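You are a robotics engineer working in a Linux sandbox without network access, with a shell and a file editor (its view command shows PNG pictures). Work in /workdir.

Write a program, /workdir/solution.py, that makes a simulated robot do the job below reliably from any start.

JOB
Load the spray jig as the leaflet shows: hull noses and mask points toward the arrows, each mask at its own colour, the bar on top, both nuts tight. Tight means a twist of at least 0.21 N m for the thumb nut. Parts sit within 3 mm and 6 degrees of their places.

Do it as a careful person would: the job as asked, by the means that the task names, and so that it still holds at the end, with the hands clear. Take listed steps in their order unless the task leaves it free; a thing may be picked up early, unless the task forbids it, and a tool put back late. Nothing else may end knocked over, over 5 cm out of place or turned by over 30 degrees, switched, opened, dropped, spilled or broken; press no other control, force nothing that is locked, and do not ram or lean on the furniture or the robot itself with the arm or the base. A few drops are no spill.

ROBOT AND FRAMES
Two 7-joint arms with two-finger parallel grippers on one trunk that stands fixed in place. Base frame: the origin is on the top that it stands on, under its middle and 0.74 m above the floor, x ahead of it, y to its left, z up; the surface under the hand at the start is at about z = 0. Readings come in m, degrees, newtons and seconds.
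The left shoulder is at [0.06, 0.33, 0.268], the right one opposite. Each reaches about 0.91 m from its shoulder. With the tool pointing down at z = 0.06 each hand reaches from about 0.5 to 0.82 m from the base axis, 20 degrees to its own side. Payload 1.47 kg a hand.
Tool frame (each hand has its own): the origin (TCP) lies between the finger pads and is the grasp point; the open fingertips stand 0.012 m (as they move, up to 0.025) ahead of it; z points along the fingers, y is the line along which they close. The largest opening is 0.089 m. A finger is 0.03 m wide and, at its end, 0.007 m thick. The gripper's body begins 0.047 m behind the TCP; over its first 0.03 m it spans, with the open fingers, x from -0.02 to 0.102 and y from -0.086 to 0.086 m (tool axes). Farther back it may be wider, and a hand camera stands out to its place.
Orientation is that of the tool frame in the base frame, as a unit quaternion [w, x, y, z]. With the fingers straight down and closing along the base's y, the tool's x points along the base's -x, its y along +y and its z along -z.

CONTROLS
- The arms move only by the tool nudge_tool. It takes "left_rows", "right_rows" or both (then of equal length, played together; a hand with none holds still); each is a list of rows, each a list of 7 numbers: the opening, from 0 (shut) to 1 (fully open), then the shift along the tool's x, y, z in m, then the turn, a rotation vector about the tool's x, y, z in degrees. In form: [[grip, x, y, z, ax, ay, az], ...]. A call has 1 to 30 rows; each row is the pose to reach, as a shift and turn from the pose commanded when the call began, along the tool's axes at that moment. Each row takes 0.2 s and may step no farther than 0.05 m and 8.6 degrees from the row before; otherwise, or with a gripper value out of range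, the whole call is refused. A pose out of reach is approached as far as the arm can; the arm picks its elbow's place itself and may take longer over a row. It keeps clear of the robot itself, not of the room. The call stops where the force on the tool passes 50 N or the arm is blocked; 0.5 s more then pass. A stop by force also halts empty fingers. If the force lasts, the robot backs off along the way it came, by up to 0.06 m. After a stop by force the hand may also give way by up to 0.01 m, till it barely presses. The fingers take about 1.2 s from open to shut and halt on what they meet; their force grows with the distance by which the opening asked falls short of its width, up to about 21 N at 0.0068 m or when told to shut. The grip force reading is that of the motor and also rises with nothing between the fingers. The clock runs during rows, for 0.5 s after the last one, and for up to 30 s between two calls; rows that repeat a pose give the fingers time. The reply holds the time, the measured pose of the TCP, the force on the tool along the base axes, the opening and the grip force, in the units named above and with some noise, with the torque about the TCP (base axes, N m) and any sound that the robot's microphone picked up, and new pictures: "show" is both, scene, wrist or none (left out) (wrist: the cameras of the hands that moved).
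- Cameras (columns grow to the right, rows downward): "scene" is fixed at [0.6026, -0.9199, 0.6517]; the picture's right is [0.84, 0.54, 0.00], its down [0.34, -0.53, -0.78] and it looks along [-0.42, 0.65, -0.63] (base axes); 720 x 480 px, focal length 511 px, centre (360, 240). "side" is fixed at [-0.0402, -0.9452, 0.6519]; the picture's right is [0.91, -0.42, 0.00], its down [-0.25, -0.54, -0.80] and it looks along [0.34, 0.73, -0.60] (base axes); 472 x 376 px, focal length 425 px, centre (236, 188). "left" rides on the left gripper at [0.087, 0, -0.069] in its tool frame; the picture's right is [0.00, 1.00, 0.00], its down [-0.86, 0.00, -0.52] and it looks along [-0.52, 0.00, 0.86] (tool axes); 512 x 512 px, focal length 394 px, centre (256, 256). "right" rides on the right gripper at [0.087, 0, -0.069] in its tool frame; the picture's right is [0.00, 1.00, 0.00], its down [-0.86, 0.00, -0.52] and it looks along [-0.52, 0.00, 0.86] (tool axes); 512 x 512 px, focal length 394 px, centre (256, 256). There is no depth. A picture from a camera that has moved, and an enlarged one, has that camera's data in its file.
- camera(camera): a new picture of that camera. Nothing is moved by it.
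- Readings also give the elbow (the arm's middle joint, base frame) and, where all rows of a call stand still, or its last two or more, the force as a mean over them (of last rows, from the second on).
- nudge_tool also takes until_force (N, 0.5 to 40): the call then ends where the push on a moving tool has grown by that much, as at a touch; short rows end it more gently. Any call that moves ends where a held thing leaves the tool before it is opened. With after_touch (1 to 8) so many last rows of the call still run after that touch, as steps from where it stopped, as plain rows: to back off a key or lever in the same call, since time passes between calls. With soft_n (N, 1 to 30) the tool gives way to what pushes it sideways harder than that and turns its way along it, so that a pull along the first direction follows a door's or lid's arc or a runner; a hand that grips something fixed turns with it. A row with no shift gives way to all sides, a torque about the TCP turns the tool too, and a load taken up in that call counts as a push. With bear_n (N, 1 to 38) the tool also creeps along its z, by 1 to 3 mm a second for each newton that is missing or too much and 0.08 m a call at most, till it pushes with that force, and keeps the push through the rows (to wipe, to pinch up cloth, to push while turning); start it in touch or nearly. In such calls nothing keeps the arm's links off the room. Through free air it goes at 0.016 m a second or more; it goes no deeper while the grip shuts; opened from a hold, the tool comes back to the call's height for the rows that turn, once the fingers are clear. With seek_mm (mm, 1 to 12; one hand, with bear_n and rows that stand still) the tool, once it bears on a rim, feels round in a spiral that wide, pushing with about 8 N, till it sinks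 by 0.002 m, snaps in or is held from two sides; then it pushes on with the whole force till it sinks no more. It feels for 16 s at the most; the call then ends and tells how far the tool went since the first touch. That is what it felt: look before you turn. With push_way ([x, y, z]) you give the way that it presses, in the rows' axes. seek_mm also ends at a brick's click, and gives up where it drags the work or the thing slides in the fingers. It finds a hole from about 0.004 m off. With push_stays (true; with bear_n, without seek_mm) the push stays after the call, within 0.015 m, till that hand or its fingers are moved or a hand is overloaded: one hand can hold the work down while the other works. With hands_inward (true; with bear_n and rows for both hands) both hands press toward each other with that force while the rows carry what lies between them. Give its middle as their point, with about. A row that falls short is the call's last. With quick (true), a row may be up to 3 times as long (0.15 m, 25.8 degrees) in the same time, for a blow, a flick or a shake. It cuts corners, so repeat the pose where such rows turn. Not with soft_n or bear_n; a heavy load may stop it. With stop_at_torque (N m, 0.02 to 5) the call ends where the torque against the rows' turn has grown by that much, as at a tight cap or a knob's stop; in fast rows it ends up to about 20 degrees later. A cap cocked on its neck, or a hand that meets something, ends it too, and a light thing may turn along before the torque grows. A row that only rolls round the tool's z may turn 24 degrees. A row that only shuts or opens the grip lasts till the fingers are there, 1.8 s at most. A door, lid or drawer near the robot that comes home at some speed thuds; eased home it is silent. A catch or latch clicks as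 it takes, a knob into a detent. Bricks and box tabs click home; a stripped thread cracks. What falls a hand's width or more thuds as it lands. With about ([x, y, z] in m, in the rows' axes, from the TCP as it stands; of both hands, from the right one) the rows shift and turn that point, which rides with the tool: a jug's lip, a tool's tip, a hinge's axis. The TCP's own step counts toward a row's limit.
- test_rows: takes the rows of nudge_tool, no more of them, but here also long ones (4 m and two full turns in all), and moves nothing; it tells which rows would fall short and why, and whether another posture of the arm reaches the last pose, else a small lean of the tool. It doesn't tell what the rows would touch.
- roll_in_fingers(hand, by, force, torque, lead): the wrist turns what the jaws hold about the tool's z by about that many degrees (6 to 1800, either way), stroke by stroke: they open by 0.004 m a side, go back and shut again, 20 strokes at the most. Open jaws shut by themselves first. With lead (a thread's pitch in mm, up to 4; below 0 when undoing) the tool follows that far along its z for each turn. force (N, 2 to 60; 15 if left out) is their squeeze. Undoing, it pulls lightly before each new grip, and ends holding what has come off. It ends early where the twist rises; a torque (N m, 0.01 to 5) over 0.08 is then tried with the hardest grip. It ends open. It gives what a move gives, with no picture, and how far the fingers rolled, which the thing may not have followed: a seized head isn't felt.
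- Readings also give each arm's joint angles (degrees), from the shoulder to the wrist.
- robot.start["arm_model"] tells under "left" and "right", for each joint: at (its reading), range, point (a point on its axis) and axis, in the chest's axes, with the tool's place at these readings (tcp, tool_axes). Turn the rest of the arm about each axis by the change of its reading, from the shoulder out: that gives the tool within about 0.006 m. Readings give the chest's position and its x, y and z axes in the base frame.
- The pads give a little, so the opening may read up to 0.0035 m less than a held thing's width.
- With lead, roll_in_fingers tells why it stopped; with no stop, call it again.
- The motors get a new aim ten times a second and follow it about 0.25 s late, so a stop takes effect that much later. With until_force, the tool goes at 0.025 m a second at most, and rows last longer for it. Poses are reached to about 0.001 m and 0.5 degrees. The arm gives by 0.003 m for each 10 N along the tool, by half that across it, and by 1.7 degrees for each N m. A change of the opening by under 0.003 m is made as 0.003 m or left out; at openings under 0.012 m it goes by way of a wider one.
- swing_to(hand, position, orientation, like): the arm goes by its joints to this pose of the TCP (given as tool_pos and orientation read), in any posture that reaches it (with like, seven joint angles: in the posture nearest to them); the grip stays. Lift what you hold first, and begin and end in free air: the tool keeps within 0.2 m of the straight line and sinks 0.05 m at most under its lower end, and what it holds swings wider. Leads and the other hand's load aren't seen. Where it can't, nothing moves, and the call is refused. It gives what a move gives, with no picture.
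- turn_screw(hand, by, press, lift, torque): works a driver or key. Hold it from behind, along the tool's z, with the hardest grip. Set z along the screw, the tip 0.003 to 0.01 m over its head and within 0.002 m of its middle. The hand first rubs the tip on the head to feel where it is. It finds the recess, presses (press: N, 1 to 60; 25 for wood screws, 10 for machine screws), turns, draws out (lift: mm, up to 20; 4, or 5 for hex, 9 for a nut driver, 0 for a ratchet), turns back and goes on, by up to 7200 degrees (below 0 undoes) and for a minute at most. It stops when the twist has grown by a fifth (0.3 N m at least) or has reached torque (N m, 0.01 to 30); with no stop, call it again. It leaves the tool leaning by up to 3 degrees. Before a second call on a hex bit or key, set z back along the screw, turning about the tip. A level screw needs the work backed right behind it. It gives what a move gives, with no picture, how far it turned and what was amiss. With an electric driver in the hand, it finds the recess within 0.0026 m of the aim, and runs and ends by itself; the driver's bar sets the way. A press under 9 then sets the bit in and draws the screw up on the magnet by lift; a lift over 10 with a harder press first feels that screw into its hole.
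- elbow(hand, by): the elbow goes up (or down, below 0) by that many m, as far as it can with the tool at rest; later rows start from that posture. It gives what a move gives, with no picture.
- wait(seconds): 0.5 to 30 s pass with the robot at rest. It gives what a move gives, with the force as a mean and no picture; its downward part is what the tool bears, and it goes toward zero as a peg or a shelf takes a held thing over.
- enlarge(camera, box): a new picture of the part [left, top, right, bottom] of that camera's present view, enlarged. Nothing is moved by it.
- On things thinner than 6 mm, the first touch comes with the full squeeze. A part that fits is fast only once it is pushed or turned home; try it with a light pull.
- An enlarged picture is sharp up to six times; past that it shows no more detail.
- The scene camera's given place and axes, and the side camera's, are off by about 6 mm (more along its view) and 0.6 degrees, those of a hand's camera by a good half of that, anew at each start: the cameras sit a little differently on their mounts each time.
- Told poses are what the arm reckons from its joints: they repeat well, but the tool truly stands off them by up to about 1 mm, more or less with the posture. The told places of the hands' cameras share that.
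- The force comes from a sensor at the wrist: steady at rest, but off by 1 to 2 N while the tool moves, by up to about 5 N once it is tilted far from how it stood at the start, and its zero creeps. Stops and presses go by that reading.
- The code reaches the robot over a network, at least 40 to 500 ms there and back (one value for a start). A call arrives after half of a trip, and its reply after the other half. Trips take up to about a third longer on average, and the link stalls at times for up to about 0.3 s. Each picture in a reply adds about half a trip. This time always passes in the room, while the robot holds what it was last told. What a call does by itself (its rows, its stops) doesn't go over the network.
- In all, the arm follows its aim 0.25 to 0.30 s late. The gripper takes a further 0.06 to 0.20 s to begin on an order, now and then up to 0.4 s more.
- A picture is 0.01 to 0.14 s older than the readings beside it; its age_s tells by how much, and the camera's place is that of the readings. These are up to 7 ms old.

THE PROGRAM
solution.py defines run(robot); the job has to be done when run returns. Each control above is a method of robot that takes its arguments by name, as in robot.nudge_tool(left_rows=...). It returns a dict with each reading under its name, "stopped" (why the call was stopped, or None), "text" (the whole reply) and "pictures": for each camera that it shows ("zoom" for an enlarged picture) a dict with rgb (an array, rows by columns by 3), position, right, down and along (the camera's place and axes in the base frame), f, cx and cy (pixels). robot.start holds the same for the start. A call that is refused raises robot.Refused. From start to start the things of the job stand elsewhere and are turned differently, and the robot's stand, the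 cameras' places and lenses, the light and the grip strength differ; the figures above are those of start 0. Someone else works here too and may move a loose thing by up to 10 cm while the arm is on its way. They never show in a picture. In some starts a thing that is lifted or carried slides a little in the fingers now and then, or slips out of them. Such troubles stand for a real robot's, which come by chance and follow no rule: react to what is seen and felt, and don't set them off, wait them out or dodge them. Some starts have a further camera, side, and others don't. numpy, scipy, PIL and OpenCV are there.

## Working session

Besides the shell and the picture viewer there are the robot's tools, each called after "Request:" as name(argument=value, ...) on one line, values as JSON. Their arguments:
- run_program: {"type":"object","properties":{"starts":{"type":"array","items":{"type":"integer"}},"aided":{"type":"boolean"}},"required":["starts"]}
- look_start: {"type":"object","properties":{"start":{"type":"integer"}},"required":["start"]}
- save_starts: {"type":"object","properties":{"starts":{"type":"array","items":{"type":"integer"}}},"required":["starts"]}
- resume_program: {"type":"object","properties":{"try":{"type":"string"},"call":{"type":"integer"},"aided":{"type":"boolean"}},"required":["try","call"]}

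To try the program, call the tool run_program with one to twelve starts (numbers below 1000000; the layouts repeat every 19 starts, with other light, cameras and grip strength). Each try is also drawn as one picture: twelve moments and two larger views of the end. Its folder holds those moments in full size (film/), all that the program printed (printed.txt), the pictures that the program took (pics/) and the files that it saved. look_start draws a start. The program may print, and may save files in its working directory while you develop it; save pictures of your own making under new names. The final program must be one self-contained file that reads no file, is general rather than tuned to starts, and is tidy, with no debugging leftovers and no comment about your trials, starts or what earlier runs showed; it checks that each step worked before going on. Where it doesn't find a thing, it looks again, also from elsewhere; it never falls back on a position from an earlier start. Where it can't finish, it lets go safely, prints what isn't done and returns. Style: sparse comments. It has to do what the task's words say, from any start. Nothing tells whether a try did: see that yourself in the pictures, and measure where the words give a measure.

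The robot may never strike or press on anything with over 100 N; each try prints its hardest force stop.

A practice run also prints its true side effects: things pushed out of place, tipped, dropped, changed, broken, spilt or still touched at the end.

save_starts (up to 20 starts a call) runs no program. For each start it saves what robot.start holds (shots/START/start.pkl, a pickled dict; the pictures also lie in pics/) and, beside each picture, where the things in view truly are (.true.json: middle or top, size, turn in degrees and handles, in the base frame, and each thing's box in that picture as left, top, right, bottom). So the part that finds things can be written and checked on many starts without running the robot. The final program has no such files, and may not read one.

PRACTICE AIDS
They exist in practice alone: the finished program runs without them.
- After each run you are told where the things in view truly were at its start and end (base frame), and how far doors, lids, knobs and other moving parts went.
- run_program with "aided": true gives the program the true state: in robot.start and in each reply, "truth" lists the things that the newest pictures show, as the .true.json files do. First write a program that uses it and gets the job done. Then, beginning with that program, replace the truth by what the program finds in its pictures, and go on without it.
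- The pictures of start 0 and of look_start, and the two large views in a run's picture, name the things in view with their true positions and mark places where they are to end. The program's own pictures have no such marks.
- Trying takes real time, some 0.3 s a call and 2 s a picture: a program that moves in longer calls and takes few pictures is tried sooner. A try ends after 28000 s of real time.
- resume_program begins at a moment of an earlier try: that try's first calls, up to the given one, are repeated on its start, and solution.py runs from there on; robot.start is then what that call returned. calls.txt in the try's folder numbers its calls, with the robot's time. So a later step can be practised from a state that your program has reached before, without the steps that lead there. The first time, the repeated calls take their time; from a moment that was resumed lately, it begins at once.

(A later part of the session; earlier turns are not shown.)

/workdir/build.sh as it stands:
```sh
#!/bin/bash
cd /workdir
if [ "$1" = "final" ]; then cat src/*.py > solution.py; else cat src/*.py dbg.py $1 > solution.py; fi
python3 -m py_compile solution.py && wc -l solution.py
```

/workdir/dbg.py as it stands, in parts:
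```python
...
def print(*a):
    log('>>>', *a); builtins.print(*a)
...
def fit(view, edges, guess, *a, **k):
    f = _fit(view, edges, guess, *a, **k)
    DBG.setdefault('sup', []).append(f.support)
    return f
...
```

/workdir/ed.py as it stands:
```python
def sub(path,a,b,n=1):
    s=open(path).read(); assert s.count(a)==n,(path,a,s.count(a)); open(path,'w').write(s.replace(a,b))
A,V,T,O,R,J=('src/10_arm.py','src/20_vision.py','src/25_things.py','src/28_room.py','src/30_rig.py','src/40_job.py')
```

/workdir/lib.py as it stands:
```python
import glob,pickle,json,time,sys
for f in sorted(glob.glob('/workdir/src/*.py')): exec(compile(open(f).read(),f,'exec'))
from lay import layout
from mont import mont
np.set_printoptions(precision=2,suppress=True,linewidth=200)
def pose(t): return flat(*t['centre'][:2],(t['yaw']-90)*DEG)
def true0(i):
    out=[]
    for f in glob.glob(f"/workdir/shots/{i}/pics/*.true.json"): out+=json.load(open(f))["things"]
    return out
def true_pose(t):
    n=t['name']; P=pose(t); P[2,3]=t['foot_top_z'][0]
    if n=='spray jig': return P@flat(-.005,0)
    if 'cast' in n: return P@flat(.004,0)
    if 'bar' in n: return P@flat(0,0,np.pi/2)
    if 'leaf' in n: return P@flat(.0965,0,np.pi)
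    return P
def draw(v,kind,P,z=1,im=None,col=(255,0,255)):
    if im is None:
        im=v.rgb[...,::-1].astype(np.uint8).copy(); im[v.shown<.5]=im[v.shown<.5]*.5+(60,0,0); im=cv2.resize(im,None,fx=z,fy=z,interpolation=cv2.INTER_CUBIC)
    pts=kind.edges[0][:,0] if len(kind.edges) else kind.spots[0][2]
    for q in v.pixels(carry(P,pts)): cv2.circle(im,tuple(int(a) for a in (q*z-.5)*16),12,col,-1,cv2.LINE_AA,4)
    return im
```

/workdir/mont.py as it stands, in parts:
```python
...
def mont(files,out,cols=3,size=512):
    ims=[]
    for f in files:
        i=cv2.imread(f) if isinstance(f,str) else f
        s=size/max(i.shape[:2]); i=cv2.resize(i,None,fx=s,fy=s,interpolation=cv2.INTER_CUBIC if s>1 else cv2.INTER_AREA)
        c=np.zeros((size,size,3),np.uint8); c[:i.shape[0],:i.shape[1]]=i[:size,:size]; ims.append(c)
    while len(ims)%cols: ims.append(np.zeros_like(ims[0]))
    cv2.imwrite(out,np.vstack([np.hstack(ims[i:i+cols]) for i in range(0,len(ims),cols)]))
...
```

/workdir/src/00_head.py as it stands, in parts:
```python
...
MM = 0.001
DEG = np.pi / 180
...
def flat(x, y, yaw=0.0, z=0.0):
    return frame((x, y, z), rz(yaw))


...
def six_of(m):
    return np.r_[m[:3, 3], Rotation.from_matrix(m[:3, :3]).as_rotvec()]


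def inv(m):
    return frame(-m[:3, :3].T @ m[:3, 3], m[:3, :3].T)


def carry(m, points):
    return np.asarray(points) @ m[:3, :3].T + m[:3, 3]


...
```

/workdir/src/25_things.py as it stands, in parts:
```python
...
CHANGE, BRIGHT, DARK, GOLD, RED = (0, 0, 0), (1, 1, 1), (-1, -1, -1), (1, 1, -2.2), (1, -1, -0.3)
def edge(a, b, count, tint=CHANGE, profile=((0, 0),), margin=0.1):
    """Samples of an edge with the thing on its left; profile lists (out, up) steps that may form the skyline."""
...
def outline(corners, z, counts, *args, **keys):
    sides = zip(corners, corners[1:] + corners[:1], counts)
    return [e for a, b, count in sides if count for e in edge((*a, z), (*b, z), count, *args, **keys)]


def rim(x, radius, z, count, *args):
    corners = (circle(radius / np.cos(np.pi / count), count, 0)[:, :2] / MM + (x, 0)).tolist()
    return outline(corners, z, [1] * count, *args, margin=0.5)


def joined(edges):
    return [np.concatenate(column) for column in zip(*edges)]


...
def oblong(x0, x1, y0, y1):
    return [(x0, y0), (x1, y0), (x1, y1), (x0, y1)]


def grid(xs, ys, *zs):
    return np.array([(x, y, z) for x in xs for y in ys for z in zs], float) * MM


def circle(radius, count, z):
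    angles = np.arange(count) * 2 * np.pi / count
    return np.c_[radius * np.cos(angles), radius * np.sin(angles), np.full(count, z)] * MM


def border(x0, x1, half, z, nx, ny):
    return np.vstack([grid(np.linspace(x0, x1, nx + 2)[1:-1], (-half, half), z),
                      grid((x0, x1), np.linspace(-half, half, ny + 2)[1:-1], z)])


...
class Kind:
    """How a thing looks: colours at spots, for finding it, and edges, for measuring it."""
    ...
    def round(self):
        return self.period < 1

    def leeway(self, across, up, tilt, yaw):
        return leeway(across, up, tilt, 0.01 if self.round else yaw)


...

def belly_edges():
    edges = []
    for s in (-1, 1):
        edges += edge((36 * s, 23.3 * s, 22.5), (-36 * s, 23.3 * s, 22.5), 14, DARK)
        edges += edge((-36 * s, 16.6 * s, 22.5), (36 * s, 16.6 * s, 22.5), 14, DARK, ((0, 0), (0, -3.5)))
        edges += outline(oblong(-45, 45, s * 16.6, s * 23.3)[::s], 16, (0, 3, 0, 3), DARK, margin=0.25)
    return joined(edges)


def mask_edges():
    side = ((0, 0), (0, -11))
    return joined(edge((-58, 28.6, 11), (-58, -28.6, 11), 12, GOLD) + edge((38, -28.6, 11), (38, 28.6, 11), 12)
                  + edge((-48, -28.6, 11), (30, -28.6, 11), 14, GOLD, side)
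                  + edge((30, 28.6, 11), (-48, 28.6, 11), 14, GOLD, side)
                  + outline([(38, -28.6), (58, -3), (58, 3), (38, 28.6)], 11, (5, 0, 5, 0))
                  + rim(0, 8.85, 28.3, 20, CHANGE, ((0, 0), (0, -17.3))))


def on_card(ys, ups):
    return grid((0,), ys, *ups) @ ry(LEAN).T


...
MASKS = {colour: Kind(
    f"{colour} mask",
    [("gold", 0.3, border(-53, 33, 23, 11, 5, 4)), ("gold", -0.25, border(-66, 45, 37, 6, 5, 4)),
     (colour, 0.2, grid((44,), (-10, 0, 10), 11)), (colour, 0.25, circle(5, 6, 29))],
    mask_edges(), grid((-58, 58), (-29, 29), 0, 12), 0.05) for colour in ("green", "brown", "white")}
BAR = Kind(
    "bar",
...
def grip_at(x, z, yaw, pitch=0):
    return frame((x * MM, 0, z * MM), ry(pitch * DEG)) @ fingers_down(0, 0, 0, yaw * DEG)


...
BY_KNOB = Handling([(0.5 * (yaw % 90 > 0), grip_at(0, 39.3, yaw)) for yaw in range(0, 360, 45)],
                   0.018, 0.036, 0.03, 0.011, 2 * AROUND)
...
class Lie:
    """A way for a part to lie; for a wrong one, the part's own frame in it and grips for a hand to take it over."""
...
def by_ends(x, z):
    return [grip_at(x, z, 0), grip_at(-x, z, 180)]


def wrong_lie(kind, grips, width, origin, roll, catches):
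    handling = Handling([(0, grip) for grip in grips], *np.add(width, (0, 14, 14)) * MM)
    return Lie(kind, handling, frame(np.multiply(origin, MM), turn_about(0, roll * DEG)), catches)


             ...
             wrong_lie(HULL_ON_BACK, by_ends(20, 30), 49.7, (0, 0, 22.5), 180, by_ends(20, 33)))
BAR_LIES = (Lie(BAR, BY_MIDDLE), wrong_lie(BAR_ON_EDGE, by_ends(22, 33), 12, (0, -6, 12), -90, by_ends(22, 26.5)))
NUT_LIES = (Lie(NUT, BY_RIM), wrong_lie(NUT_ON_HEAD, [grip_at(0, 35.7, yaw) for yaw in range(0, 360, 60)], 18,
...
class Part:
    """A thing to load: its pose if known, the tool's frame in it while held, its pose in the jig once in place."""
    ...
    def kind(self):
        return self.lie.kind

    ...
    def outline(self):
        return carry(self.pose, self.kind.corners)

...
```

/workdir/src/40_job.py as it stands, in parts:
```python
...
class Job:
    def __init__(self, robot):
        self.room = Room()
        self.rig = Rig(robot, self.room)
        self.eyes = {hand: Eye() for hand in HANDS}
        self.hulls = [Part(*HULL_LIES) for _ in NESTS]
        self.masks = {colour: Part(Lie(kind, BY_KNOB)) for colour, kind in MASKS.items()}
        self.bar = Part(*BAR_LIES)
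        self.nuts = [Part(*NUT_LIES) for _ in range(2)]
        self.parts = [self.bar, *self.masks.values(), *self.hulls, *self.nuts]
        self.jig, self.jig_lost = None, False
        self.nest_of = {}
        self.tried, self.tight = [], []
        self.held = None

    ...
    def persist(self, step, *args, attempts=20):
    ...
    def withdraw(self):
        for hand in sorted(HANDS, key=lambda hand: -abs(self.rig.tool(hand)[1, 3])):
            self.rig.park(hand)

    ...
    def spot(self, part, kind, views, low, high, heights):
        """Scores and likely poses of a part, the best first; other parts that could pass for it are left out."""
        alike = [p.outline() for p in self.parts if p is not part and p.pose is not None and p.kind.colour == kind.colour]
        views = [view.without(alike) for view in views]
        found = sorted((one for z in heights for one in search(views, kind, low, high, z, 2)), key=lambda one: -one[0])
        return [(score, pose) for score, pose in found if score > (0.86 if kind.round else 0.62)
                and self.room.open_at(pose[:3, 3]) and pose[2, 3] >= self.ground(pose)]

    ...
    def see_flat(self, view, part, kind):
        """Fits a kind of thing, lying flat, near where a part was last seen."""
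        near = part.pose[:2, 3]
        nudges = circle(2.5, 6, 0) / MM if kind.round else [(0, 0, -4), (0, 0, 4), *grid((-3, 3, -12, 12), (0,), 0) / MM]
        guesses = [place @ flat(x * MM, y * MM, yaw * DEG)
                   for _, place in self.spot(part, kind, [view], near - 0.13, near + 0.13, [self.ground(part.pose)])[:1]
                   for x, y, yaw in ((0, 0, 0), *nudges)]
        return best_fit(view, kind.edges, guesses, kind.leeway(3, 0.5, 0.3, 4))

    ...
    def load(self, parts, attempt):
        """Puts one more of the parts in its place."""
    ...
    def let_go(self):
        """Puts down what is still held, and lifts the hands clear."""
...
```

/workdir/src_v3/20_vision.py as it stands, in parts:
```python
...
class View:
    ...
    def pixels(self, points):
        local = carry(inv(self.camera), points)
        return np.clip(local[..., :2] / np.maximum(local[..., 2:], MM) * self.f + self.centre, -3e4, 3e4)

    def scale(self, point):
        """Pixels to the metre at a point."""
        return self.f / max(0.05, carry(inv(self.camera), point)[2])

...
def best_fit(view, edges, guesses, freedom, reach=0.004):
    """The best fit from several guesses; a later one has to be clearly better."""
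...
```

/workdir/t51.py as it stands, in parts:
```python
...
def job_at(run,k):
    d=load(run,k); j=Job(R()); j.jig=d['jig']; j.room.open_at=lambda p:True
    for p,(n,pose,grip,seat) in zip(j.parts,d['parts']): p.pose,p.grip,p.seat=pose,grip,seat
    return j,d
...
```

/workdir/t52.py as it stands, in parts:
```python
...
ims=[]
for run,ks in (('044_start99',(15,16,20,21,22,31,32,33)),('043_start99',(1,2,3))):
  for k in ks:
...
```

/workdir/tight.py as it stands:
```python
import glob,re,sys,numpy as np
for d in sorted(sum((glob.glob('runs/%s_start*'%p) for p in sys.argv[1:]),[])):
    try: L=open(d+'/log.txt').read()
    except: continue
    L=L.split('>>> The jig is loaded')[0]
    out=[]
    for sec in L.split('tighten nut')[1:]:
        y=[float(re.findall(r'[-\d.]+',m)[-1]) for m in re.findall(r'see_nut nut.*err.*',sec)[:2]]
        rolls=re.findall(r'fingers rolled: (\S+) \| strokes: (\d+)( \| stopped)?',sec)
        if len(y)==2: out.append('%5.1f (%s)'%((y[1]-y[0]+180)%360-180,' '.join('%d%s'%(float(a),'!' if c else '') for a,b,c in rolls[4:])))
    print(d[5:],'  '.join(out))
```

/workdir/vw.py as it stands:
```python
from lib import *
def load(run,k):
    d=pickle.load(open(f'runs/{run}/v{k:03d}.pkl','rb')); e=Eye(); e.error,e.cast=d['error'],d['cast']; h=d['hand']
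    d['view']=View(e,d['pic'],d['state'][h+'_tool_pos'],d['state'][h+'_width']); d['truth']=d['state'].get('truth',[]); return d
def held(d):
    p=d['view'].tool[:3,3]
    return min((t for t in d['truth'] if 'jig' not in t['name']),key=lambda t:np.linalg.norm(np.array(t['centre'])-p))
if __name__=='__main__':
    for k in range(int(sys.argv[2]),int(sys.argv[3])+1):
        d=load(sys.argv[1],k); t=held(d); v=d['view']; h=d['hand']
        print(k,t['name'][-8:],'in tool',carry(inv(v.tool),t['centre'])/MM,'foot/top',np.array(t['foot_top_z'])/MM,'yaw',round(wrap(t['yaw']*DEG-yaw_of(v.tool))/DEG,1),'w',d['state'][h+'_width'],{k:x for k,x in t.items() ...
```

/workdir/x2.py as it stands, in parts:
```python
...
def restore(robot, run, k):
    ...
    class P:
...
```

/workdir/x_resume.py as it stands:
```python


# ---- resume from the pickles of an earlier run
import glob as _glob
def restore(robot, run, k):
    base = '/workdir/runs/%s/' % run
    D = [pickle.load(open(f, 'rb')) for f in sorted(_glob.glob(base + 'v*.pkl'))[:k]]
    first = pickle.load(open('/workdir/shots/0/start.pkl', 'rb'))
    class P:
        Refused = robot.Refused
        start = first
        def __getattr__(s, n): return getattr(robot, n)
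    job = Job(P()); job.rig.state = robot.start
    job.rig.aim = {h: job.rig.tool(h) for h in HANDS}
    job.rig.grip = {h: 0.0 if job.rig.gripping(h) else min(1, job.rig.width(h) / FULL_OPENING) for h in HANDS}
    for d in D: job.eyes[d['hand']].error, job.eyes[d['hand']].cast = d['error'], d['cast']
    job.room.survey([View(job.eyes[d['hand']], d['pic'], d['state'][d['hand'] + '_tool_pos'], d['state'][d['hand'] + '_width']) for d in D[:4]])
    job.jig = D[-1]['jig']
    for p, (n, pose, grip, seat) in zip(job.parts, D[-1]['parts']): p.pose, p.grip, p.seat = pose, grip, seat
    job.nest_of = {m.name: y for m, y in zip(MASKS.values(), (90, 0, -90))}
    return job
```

View /workdir/v/a.png

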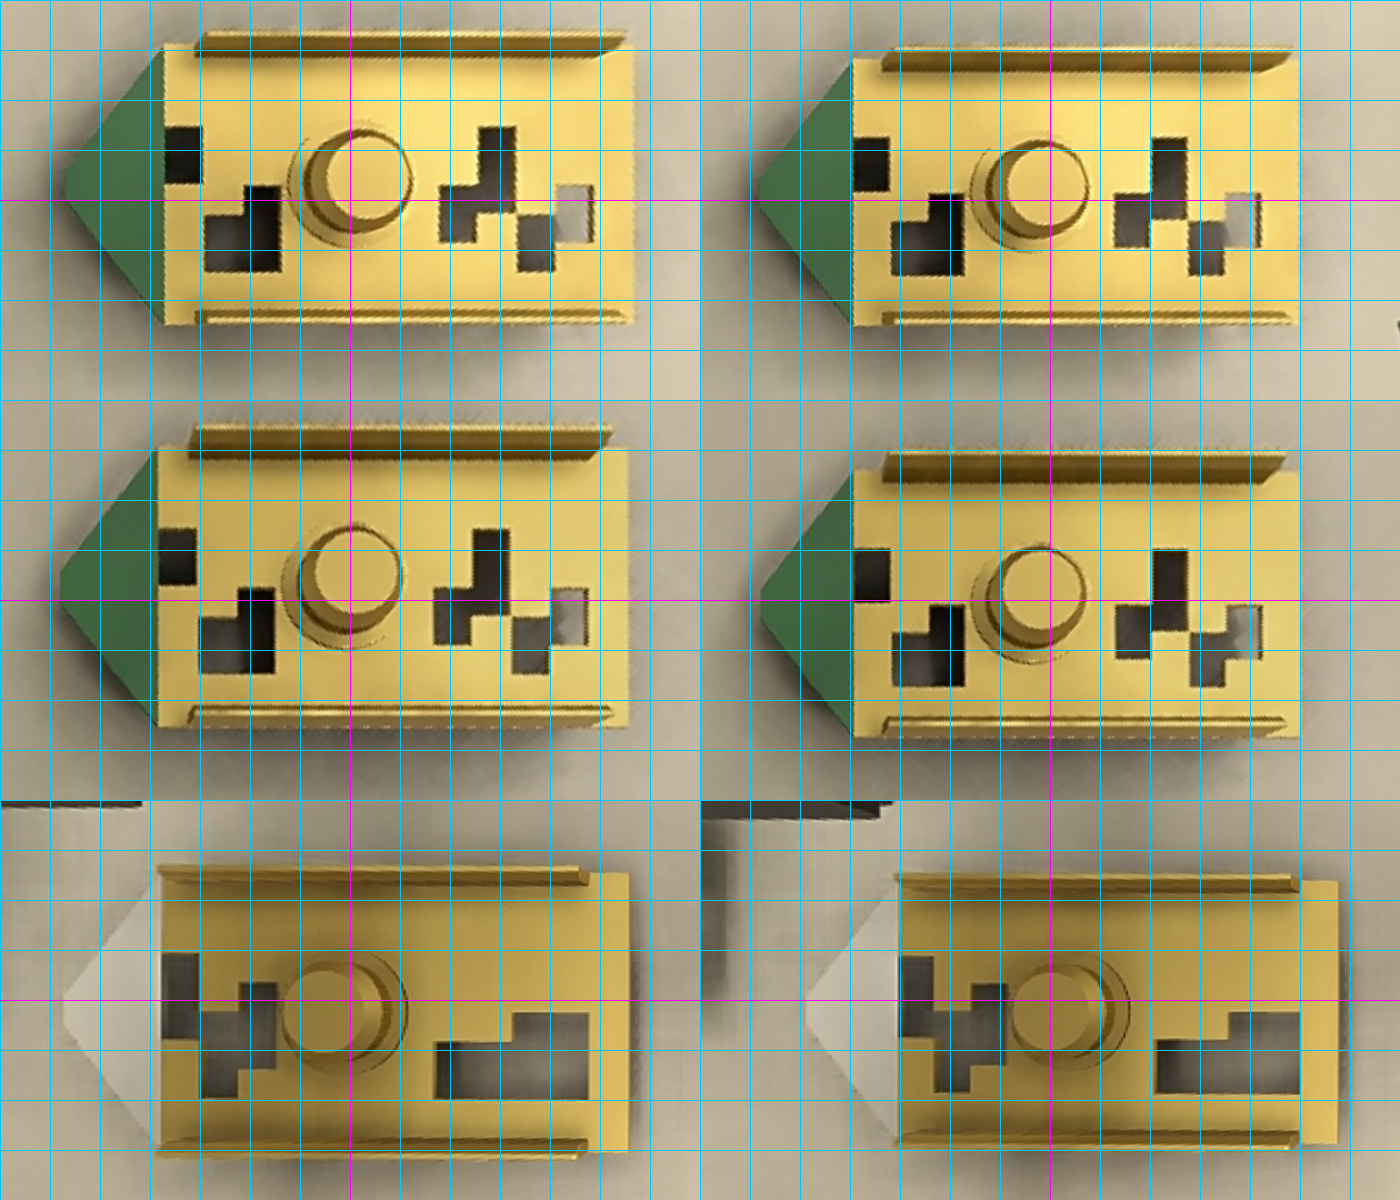

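```bash
cd /workdir && export OMP_NUM_THREADS=1 OPENBLAS_NUM_THREADS=1; cat > e6.py <<'E'
from ed import *
sub('x_resume.py',"""    for d in D: job.eyes""","""    for d in [pickle.load(open(f, 'rb')) for f in sorted(_glob.glob(base + 'v*.pkl'))[::3]]: job.eyes""")
s=open(T).read()
a=s.index('def mask_edges():'); b=s.index('def on_card(')
s=s[:a]+'''def mask_edges(z, rails):
    side = ((0, 0), (0, rails))
    return (edge((-58, 28.6, z), (-58, -28.6, z), 12, GOLD) + edge((38, -28.6, z), (38, 28.6, z), 12)
            + edge((-48, -28.6, z), (30, -28.6, z), 14, GOLD, side)
            + edge((30, 28.6, z), (-48, 28.6, z), 14, GOLD, side)
            + outline([(38, -28.6), (58, -3), (58, 3), (38, 28.6)], z, (5, 0, 5, 0)))


'''+s[b:]
open(T,'w').write(s)
sub(T,'''    mask_edges(), grid((-58, 58), (-29, 29), 0, 12), 0.05) for colour in ("green", "brown", "white")}
''','''    joined(mask_edges(11, -11) + rim(0, 8.85, 28.3, 20, CHANGE, ((0, 0), (0, -17.3)))),
    grid((-58, 58), (-29, 29), 0, 12), 0.05) for colour in ("green", "brown", "white")}
MASKS_ON_KNOB = {colour: Kind(
    f"upturned {colour} mask",
    [("gold", 0.3, border(-53, 33, 23, 19, 5, 4)), ("gold", -0.25, border(-66, 45, 38, 20, 5, 4)),
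     (colour, 0.25, grid((44,), (-10, 0, 10), 19)), ("gold", 0.2, circle(5, 6, 26))],
    joined(mask_edges(18.5, 10.3) + rim(0, 8, 26.5, 16)), grid((-58, 58), (-29, 29), 0, 29), 0.05) for colour in MASKS}
''')
sub(T,'''BAR_LIES = (''','''MASK_LIES = {colour: (Lie(MASKS[colour], BY_KNOB),
                      wrong_lie(MASKS_ON_KNOB[colour], [grip_at(-10, 39, yaw) for yaw in (0, 180)], 57.2,
                                (0, 0, 28.8), 180, by_ends(0, 41))) for colour in MASKS}
BAR_LIES = (''')
sub(J,'''{colour: Part(Lie(kind, BY_KNOB)) for colour, kind in MASKS.items()}''','''{colour: Part(*lies) for colour, lies in MASK_LIES.items()}''')
E
python3 e6.py; cat > t53.py <<'E'
from t51 import *
print([six_of(load('042_start101',k)['error'])/np.r_[[MM]*3,[DEG]*3] for k in (14,)], load('042_start101',14)['hand'])
E={}
for k in range(15,75,3):
    d=load('042_start101',k); E[d['hand']]=d['error']
print({h:six_of(e)/np.r_[[MM]*3,[DEG]*3] for h,e in E.items()})
ims=[]
for ks,pi,c in (((3,4,5),4,(.486,-.15)),((8,9,10),0,(.445,.14)),((13,14,15),7,(.279,-.029)),((22,23,24),1,(.46,-.269)),((27,28,29),3,(.31,-.24))):
  for k in ks:
    j,d=job_at('042_start101',15); d=load('047_start101',k); v=d['view']; v.eye.error=E[d['hand']]
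    p=j.parts[pi]; p.pose=flat(*c)
    F=[j.see_flat(v,p,l.kind) for l in p.lies]; f=F[-1]
    print(k,p.kind.name,[round(float(x.support),2) for x in F],[[round(s,2) for s,_ in j.spot(p,l.kind,[v],p.pose[:2,3]-.13,p.pose[:2,3]+.13,[0])[:1]] for l in p.lies],carry(inv(f.pose),np.r_[c,0])/MM, fit(v,p.lies[-1].kind.edges,f.pose,leeway(3,5,2,3)).pose[2,3]/MM)
    if k in (3,8,22,23,27,29):
        im=draw(v,p.lies[-1].kind,f.pose,3); q=(v.pixels(carry(f.pose,(0,0,.02)))*3).astype(int); ims.append(cv2.getRectSubPix(im,(900,900),tuple(map(float,q))))
mont(ims,'v/a.png',3,512)
E
python3 t53.py
```

```text
[array([0., 0., 0., 0., 0., 0.])] right
{'left': array([-3.04,  0.45,  2.85,  0.1 , -0.16, -0.06]), 'right': array([-1.64, -1.53, -5.09, -0.47, -0.18, -0.08])}
3 hull [-1.0, 0.47, 0.65] [[], [0.89], [0.96]] [ 3.31  0.01 -0.09] 0.2701426009519925
4 hull [-1.0, 0.48, 0.81] [[], [0.89], [0.95]] [ 4.27 -0.62 -0.  ] 3.3800507567717712
5 hull [-1.0, 0.48, 0.63] [[], [0.79], [0.95]] [-0.49  0.07 -0.33] 0.7413286365583676
8 bar [0.45, 1.0] [[0.81], [0.8]] [-0.19  0.4   0.3 ] -0.6861744462582818
9 bar [-1.0, 0.94] [[], [0.64]] [52.02  0.53  0.  ] -0.3137755407891872
10 bar [0.49, 0.51] [[0.67], [0.67]] [-4.78  0.95  0.03] -2.397245365883933
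13 nut [0.49, 0.93] [[1.0], [1.0]] [-0.13  0.58  0.02] -0.2961352808859055
14 nut [0.49, 0.9] [[1.0], [1.0]] [-0.11  0.63  0.04] -0.46245046054697
15 nut [0.46, 0.88] [[1.0], [1.0]] [-0.3   0.6   0.05] -0.55885343560462
22 green mask [-1.0, 0.99] [[], [1.0]] [ 0.45  0.84 -0.11] -0.3402134529172753
23 green mask [-1.0, 0.99] [[], [1.0]] [ 0.33  0.55 -0.24] 0.5455082314213934
24 green mask [-1.0, 0.91] [[], [1.0]] [-0.27  0.75 -0.42] -0.2349720522436372
27 white mask [0.26, 0.68] [[0.69], [0.93]] [-20.39   0.16  -0.06] -0.066112081833286
28 white mask [0.17, 0.65] [[0.68], [0.96]] [-20.39   0.23  -0.23] 0.7141114151791089
29 white mask [0.07, 0.67] [[0.63], [0.92]] [-19.44   0.14   0.16] -0.8353405647905847
```

View /workdir/v/a.png

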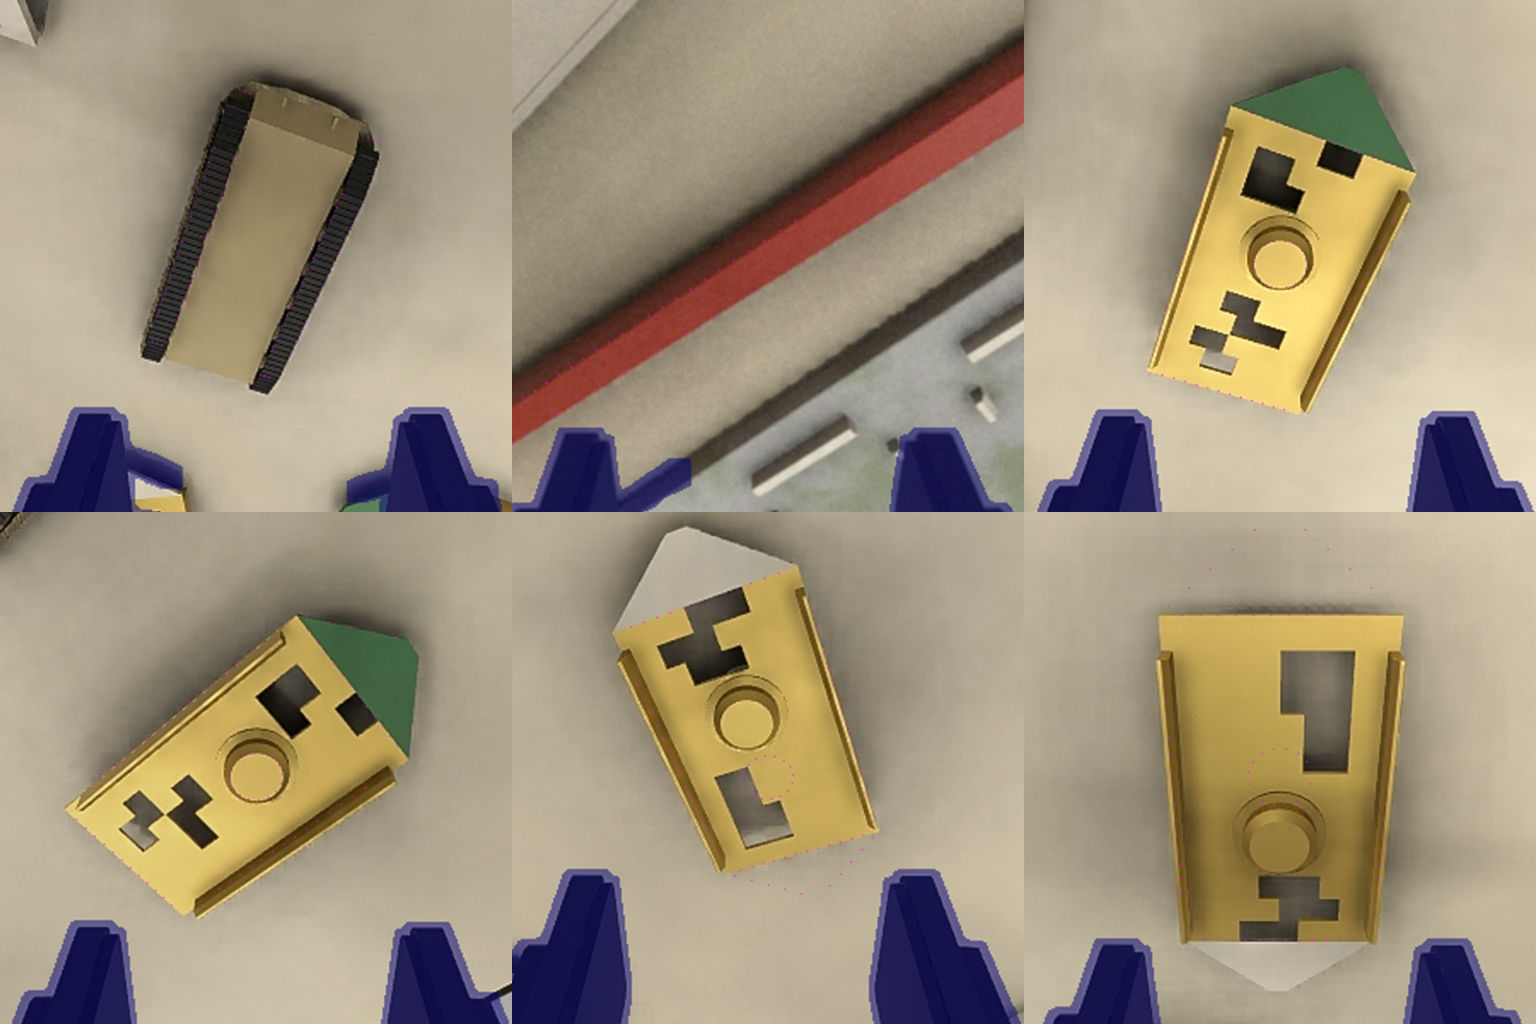

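```bash
cd /workdir && export OMP_NUM_THREADS=1 OPENBLAS_NUM_THREADS=1; cat > t54.py <<'E'
from t51 import *
E={}
for k in range(15,75,3):
    d=load('042_start101',k); E[d['hand']]=d['error']
V=[]
for k in (3,4,5):
    d=load('047_start101',k); d['view'].eye.error=E[d['hand']]; V.append((d['view'],flat(.486-.002,-.15,0)))
for k in (4,5,6): V.append((load('043_start99',k)['view'],flat(.2735,.4445,66*DEG)))
def mk(o,i,zi,e,ze,ne=3,prof=((0,0),)):
    edges=[]
    for s in (-1,1):
        edges += edge((34*s,o*s,22.5),(-34*s,o*s,22.5),14,DARK,prof)
        edges += edge((-34*s,i*s,22.5),(34*s,i*s,22.5),14,DARK,((0,0),(0,zi)))
        edges += outline(oblong(-e,e,s*i,s*o)[::s],ze,(0,ne,0,ne),DARK,((0,0),(-2,3.5),(0,-3)),margin=.25)
    return joined(edges)
def sc(ed): return np.array([best_fit(v,ed,[P@flat(x*MM,0) for x in (0,-3,3)],leeway(3,.5,.3,4)).support for v,P in V])
import itertools
R=[]
for a in itertools.product((23,23.3,23.6,23.9),(15.8,16.1,16.4,16.7),(-1.5,-3.5,-5),(45,),(14,)):
    s=sc(mk(*a)); R.append((s.mean()+s.min(),a,s))
for r in sorted(R,key=lambda r:-r[0])[:5]: print(r)
b=sorted(R,key=lambda r:-r[0])[0][1]; R=[]
for a in itertools.product((43.5,44.5,45.5,46.5),(11,13,15,17),(3,),(((0,0),),((0,0),(0,-1.5)))):
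    s=sc(mk(*b[:3],*a)); R.append((s.mean()+s.min(),a,s))
for r in sorted(R,key=lambda r:-r[0])[:5]: print(r)
E
python3 t54.py
```

```text
(np.float64(1.558823529411765), (23.9, 16.7, -3.5, 45, 14), array([0.78, 0.88, 0.84, 0.74, 0.9 , 0.81]))
(np.float64(1.534313725490196), (23.6, 16.4, -3.5, 45, 14), array([0.72, 0.88, 0.75, 0.82, 0.85, 0.85]))
(np.float64(1.531862745098039), (23.6, 16.7, -5, 45, 14), array([0.74, 0.88, 0.76, 0.82, 0.79, 0.78]))
(np.float64(1.5098039215686274), (23.9, 16.4, -3.5, 45, 14), array([0.93, 0.87, 0.99, 0.66, 0.88, 0.76]))
(np.float64(1.4754901960784315), (23.9, 16.1, -1.5, 45, 14), array([0.85, 0.75, 0.96, 0.72, 0.94, 0.66]))
(np.float64(1.6102941176470589), (43.5, 15, 3, ((0, 0),)), array([0.87, 0.85, 0.84, 0.78, 0.82, 0.82]))
(np.float64(1.6029411764705883), (45.5, 17, 3, ((0, 0),)), array([0.78, 0.9 , 0.79, 0.78, 0.82, 0.87]))
(np.float64(1.5759803921568625), (44.5, 13, 3, ((0, 0),)), array([0.81, 0.85, 0.76, 0.78, 0.81, 0.85]))
(np.float64(1.5710784313725492), (44.5, 15, 3, ((0, 0),)), array([0.79, 0.85, 0.81, 0.75, 0.87, 0.85]))
(np.float64(1.568627450980392), (44.5, 11, 3, ((0, 0),)), array([0.81, 0.9 , 0.75, 0.79, 0.82, 0.84]))
```

```bash
cd /workdir && cat > e7.py <<'E'
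from ed import *
s=open(T).read()
a=s.index('def belly_edges():'); b=s.index('def mask_edges(')
s=s[:a]+'''def belly_edges():
    edges = []
    for s in (-1, 1):
        edges += edge((34 * s, 23.9 * s, 22.5), (-34 * s, 23.9 * s, 22.5), 14, DARK)
        edges += edge((-34 * s, 16.6 * s, 22.5), (34 * s, 16.6 * s, 22.5), 14, DARK, ((0, 0), (0, -3.5)))
        edges += outline(oblong(-44.5, 44.5, s * 16.6, s * 23.9)[::s], 15, (0, 3, 0, 3), DARK,
                         ((0, 0), (-2, 3.5), (0, -3)), 0.25)
    return joined(edges)


'''+s[b:]
open(T,'w').write(s)
sub(J,'''[(0, 0, -4), (0, 0, 4), *grid((-3, 3, -12, 12), (0,), 0) / MM]''','''NUDGES''')
sub(J,'''PINCH = ''','''NUDGES = ((0, 0, -4), (0, 0, 4), (-3, 0, 0), (3, 0, 0), (-12, 0, 0), (12, 0, 0), (-20, 0, 180))
PINCH = ''')
E
python3 e7.py; tail -1 runs/047_start101/calls.txt; cat > x1.py <<'E'
def run(robot):
    job = restore(robot, '042_start101', 15)
    for p in job.parts: p.pose = None
    try:
        for parts in (job.hulls, list(job.masks.values()), [job.bar]):
            for _ in parts: job.persist(job.load, parts, attempts=8)
        for _ in job.nuts: job.persist(job.fasten, attempts=8)
    except Trouble as t: print(t)
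    job.let_go(); job.withdraw()
E
cat x_resume.py x1.py > x2.py; ./build.sh x2.py
```

```text
284 567.6 s nudge_tool
2007 solution.py
```

Request:
resume_program(try="047_start101", call=284, aided=true)

```text
start 101: the program ran to its end; ended at 2066 s after 556 calls; force stops 0; side effects: none; picture: runs/048_start101/film.png
truly, at the start (base frame, m): spray jig middle [0.312, 0.18, 0.041], turned -90.0 degrees; plain sand casting middle [0.174, 0.469, 0.011], turned 87.0 degrees; green spray mask middle [0.38, -0.284, 0.015], turned 174.0 degrees; plain sand casting middle [0.402, 0.544, 0.011], turned -142.0 degrees; brown spray mask middle [0.177, -0.068, 0.015], turned -140.0 degrees; plain sand casting middle [0.574, 0.436, 0.011], turned 124.0 degrees; white spray mask middle [0.326, -0.152, 0.015], turned 116.0 degrees; clamp bar middle [0.446, 0.148, 0.006], turned -95.0 degrees; thumb nut middle [0.392, 0.437, 0.008], turned 179.0 degrees; thumb nut middle [0.362, -0.056, 0.008], turned -22.0 degrees; spray jig leaflet middle [0.616, 0.142, 0.133], turned -89.0 degrees; green paint jar middle [0.656, -0.14, 0.036], turned -102.0 degrees
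truly, at the end (base frame, m): spray jig middle [0.312, 0.18, 0.041], turned -90.0 degrees; plain sand casting middle [0.321, 0.18, 0.025], turned -90.0 degrees; green spray mask middle [0.317, 0.09, 0.042], turned -90.0 degrees; plain sand casting middle [0.321, 0.27, 0.025], turned -90.0 degrees; brown spray mask middle [0.316, 0.18, 0.042], turned -90.0 degrees; plain sand casting middle [0.321, 0.09, 0.025], turned -90.0 degrees; white spray mask middle [0.317, 0.27, 0.042], turned -90.0 degrees; clamp bar middle [0.317, 0.18, 0.063], turned -90.0 degrees; thumb nut middle [0.317, 0.032, 0.076], turned 75.0 degrees; thumb nut middle [0.317, 0.328, 0.076], turned -33.0 degrees
load: the upturned hull lies otherwise than planned for
load: the upturned hull lies otherwise than planned for
load: the hull had to be turned over
load: the hull lies otherwise than planned for
load: the upturned green mask lies otherwise than planned for
load: the green mask had to be turned over
load: the white mask lies otherwise than planned for
load: the upturned white mask lies otherwise than planned for
load: the white mask had to be turned over
load: the bar on its edge lies otherwise than planned for
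load: the bar on its edge lies otherwise than planned for
load: the bar had to be turned over
load: the bar lies otherwise than planned for
fasten: the upturned nut lies otherwise than planned for
fasten: the nut had to be turned over
```

```bash
cd /workdir && grep -E "see_loose|>>>|find|REFUSED|POSTURE|feel|roll ->" runs/048_start101/log.txt | cut -c1-150 | head -90; python3 tight.py 048
```

```text
#0 t=565 find  
      v015 see_loose hull 0.81/8 moved [ 0.8 -0.1  0.1] [-0.   0.   0.7] err [ 0.9 -0.9  0.1] [-0.  0.  0.]
   #49 feel -> 0.2 mm (0.0s)
   #64 feel -> 4.4 mm (0.0s)
      v021 see_loose hull 0.81/16 moved [2.  0.4 0. ] [ 0.  -0.   0.3] err [-0.5 -0.8  0. ] [ 0.  -0.   1.6]
   #77 feel -> 0.3 mm (0.0s)
   #92 feel -> 3.3 mm (0.0s)
      v027 see_loose upturned hull 0.91/28 moved [-12.2 -10.6  19.8] [-13.9   0.8   0.7] err [-12.3  -9.5  19.8] [-13.9   0.8   0.3]
>>> load: the upturned hull lies otherwise than planned for
      v028 see_loose upturned hull 0.90/12 moved [  8.4  14.7 -16.5] [13.9 -0.8  0. ] err [-4.2  0.8  0.1] [0.  0.1 0.3]
>>> load: the upturned hull lies otherwise than planned for
      v029 see_loose upturned hull 0.94/13 moved [-7.1 -0.4  0. ] [-0.   0.  -0.1] err [-11.3   0.4   0.1] [-0.   0.1  0.2]
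   #107 feel -> -0.4 mm (0.0s)
   #114 POSTURE left from [  1. -25.  -0.  75.  -0. 100.   0.] asked [ 35. -44. -21. 113.  28.  70. -62.] got [-59. -41.  17. 107.  76. 115. -90.]
   #117 POSTURE left from [   2.  -58.    0.  136.   61.   67. -113.] asked [  70.  -64.  -42.  151.   57.   40. -125.] got [  51.  -51.  -34.  148.  
   #119 feel -> 0.8 mm (0.0s)
>>> load: the hull had to be turned over
   #128 feel -> 5.9 mm (0.0s)
      v031 see_loose hull 0.86/8 moved [ 5.9 -0.4  0.1] [  0.    0.  179.8] err [0.1 0.4 0.1] [ 0.  -0.  -0.2]
>>> load: the hull lies otherwise than planned for
      v032 see_loose hull 0.81/8 moved [-0.4 -0.5  0.1] [-0.  -0.  -0.8] err [-0.3 -0.2  0.2] [-0.  -0.1 -1. ]
   #142 feel -> 0.5 mm (0.0s)
   #153 feel -> 4.3 mm (0.0s)
      v038 see_loose upturned green mask 1.00/4 moved [ -3.4   0.  -13.7] [-0.   0.2  5.6] 
>>> load: the upturned green mask lies otherwise than planned for
      v039 see_loose brown mask 0.99/9 moved [0.2 1.5 0.1] [ 0.   0.  -0.8] err [-0.4  0.7  0.1] [ 0.  0. -0.]
   #170 feel -> -0.9 mm (0.0s)
   #185 feel -> 3.8 mm (0.0s)
      v045 see_loose upturned green mask 0.99/4 moved [-0.1 -0.1 -0.1] [ 0.   0.  -0.1] 
   #197 feel -> -0.5 mm (0.0s)
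   #208 feel -> 0.7 mm (0.0s)
>>> load: the green mask had to be turned over
   #218 feel -> 6.9 mm (0.0s)
      v047 see_loose green mask 1.00/9 moved [-1.3 -0.8  0. ] [-0.   0.  -0.1] err [-0.3 -0.8  0. ] [-0.   0.  -0.1]
   #226 feel -> 0.3 mm (0.0s)
   #242 feel -> 3.3 mm (0.0s)
      v053 see_loose white mask 0.54/11 moved [ -2.5 128.2  54.8] [-10.5   0.    1.4] err [-29.9  -1.5  54.8] [ -8.2   8.1 -87. ]
>>> load: the white mask lies otherwise than planned for
      v054 see_loose upturned white mask 1.00/9 moved [ -0.4  39.5 -48.1] [  8.4   8.4 -92.3] 
>>> load: the upturned white mask lies otherwise than planned for
      v055 see_loose upturned white mask 0.94/9 moved [-0.2  0.3 -0.1] [0.  0.  0.2] 
   #262 feel -> 0.6 mm (0.0s)
   #270 POSTURE right from [  0. -25.   0.  75.   0. 100.   0.] asked [ 34. -43. -22. 113.  30.  71. -65.] got [-25. -36.   5. 109.  60.  96. -85.]
   #278 feel -> 0.4 mm (0.0s)
>>> load: the white mask had to be turned over
   #288 feel -> 5.7 mm (0.0s)
      v057 see_loose white mask 0.96/9 moved [0.7 0.2 0. ] [-0.  -0.  -0.1] err [ 0.7 -0.8  0. ] [-0.  -0.  -0.1]
   #301 feel -> -0.2 mm (0.0s)
   #313 feel -> 3.0 mm (0.0s)
      v063 see_loose bar on its edge 0.96/9 moved [-3.6  0.4  0. ] [-0.   0.   0.2] err [-0.5  2.5  0. ] [  0.    0.  -89.9]
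>>> load: the bar on its edge lies otherwise than planned for
      v064 see_loose bar on its edge 0.94/1 moved [-34.2   0.4   0.1] [ 0.  -0.1 -0.1] err [-0.2 36.7  0.1] [ -0.  -0. -90.]
>>> load: the bar on its edge lies otherwise than planned for
      v065 see_loose bar on its edge 0.96/1 moved [ 8.2 -0.1 -0. ] [-0.  0. -0.] err [-0.3 28.5  0.1] [ -0.  -0. -90.]
   #332 feel -> -0.6 mm (0.0s)
   #340 feel -> 0.3 mm (0.0s)
>>> load: the bar had to be turned over
   #348 feel -> 6.0 mm (0.0s)
      v067 see_loose bar 0.93/9 moved [29.4 -0.6  0.3] [-0.   0.1  0.1] err [0.6 0.6 0.3] [   0.2    0.  -179.9]
>>> load: the bar lies otherwise than planned for
      v068 see_loose bar 0.91/9 moved [-0.3  0.3  0.4] [-0.  -0.4 -0.1] err [0.9 0.3 0.7] [  0.4  -0.  180. ]
   #365 feel -> 0.1 mm (0.0s)
   #378 feel -> 2.9 mm (0.0s)
      v074 see_loose nut 0.97/8 moved [-0.6  0.6  0. ] [ 0. -0.  0.] err [ 0.1 -0.9  0. ] [ -0.  -0. -89.]
   #394 feel -> 0.1 mm (0.0s)
   #409 feel -> 4.2 mm (0.0s)
   #415 feel -> -0.6 mm (0.0s)
   #421 roll -> left [ 26.  -3.  23. 143.   2.  39. -43.] right [ -2. -25.   1.  75.   1. 100.  -0.] (0.0s)
   #424 roll -> left [ 26.  -2.  23. 142.   1.  40. -42.] right [ -2. -25.   1.  75.   1. 100.  -0.] (0.0s)
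   #431 roll -> left [ 26.  -2.  23. 143.   1.  40. -42.] right [ -2. -25.   1.  75.   1. 100.  -0.] (0.0s)
   #438 roll -> left [ 26.  -2.  24. 143.   1.  39. -41.] right [ -2. -25.   1.  75.   1. 100.  -0.] (0.0s)
   #441 roll -> left [ 26.  -2.  23. 143.   1.  38. -69.] right [ -2. -25.   1.  75.   1. 100.  -0.] (0.0s)
   #446 roll -> left [ 26.  -2.  23. 143.   1.  38. -41.] right [ -2. -25.   1.  75.   1. 100.  -0.] (0.0s)
      v081 see_loose upturned nut 0.88/14 moved [-1.5 -0.1  0. ] [-0.  0.  0.] err [1.2 0.1 0. ] [-0. -0. 68.]
>>> fasten: the upturned nut lies otherwise than planned for
      v082 see_loose upturned nut 0.90/8 moved [-0.3  0.5 -0. ] [ 0. -0. -0.] err [ 0.6 -0.   0. ] [ 0. -0. 68.]
   #464 feel -> -0.4 mm (0.0s)
   #476 feel -> -0.3 mm (0.0s)
>>> fasten: the nut had to be turned over
   #484 feel -> 6.0 mm (0.0s)
      v084 see_loose nut 0.97/8 moved [-0.1 -0.8  0. ] [-0.  0.  0.] err [0.8 0.2 0. ] [ -0.  -0. 111.]
   #493 feel -> -0.2 mm (0.0s)
   #504 feel -> 9.2 mm (0.0s)
   #505 feel -> 9.3 mm (0.0s)
   #512 feel -> 0.1 mm (0.0s)
   #517 roll -> left [  36.  -39.  -41.  167.  -33.   49. -156.] right [  0. -25.  -0.  75.   0. 100.   0.] (0.0s)
   #525 roll -> left [  33.  -38.  -38.  168.  -31.   48. -157.] right [  0. -25.  -0.  75.   0. 100.  -0.] (0.0s)
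   #529 roll -> left [  32.  -37.  -37.  168.  -30.   47. -158.] right [  0. -25.  -0.  75.   0. 100.  -0.] (0.0s)
   #537 roll -> left [  31.  -37.  -36.  168.  -30.   46. -158.] right [  0. -25.  -0.  75.   0. 100.   0.] (0.0s)
   #545 roll -> left [ 14. -31. -16. 169. -12.  42. -71.] right [  0. -25.  -0.  75.   0. 100.   0.] (0.0s)
048_start101  14.1 (11! 120)   16.1 (69! 120)
```

View /workdir/runs/048_start101/film.png

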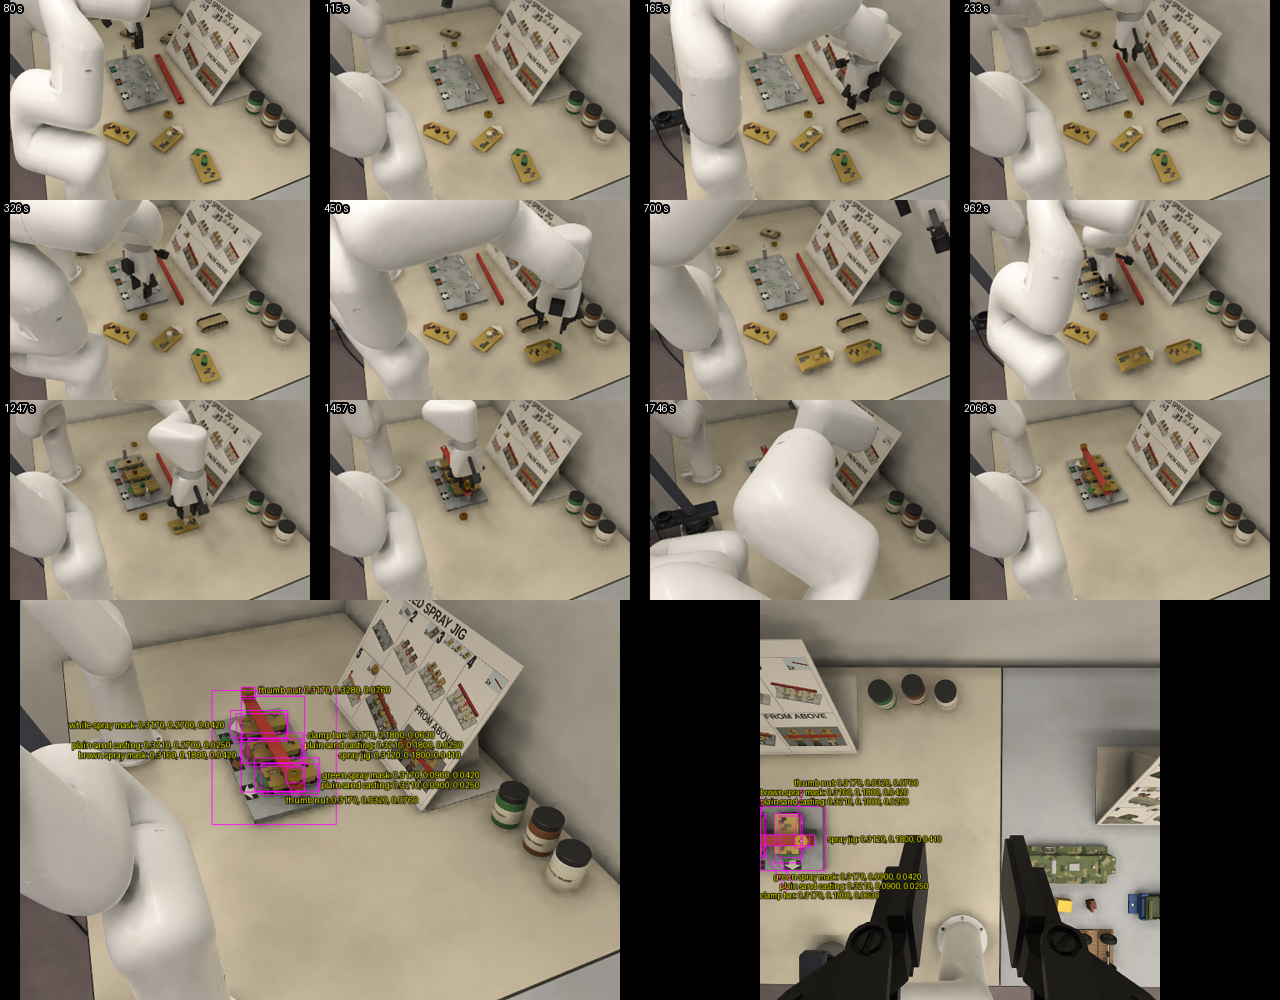

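```bash
cd /workdir && export OMP_NUM_THREADS=1 OPENBLAS_NUM_THREADS=1; cat > t55.py <<'E'
from vw import *
ims=[]
for run in ('041_start77','048_start101','042_start101','040_start77'):
    n=0
    for f in sorted(glob.glob(f'runs/{run}/v*.pkl')):
        k=int(f[-7:-4]); d=load(run,k); v=d['view']
        for t in d['truth']:
            if t['name']=='clamp bar' and t['tilt'] in (0,180,179,1):
                P=true_pose(t)
                for s in (-1,1):
                    p=carry(P,(s*.148,0,.012)); q=v.pixels(p)
                    if v.scale(p)>1700 and (30<q).all() and (q<482).all() and v.shown[int(q[1]),int(q[0])]>.5 and n<5:
                        im=cv2.getRectSubPix(v.rgb[...,::-1].astype(np.uint8),(70,70),tuple(map(float,q)))
                        im=cv2.resize(im,(280,280),interpolation=cv2.INTER_CUBIC); cv2.putText(im,f'{run[:3]} {k} tilt {t["tilt"]}',(5,20),0,.6,(255,255,255),2); ims.append(im); n+=1
mont(ims,'v/a.png',5,280)
E
python3 t55.py
```

```text
(no output)
```

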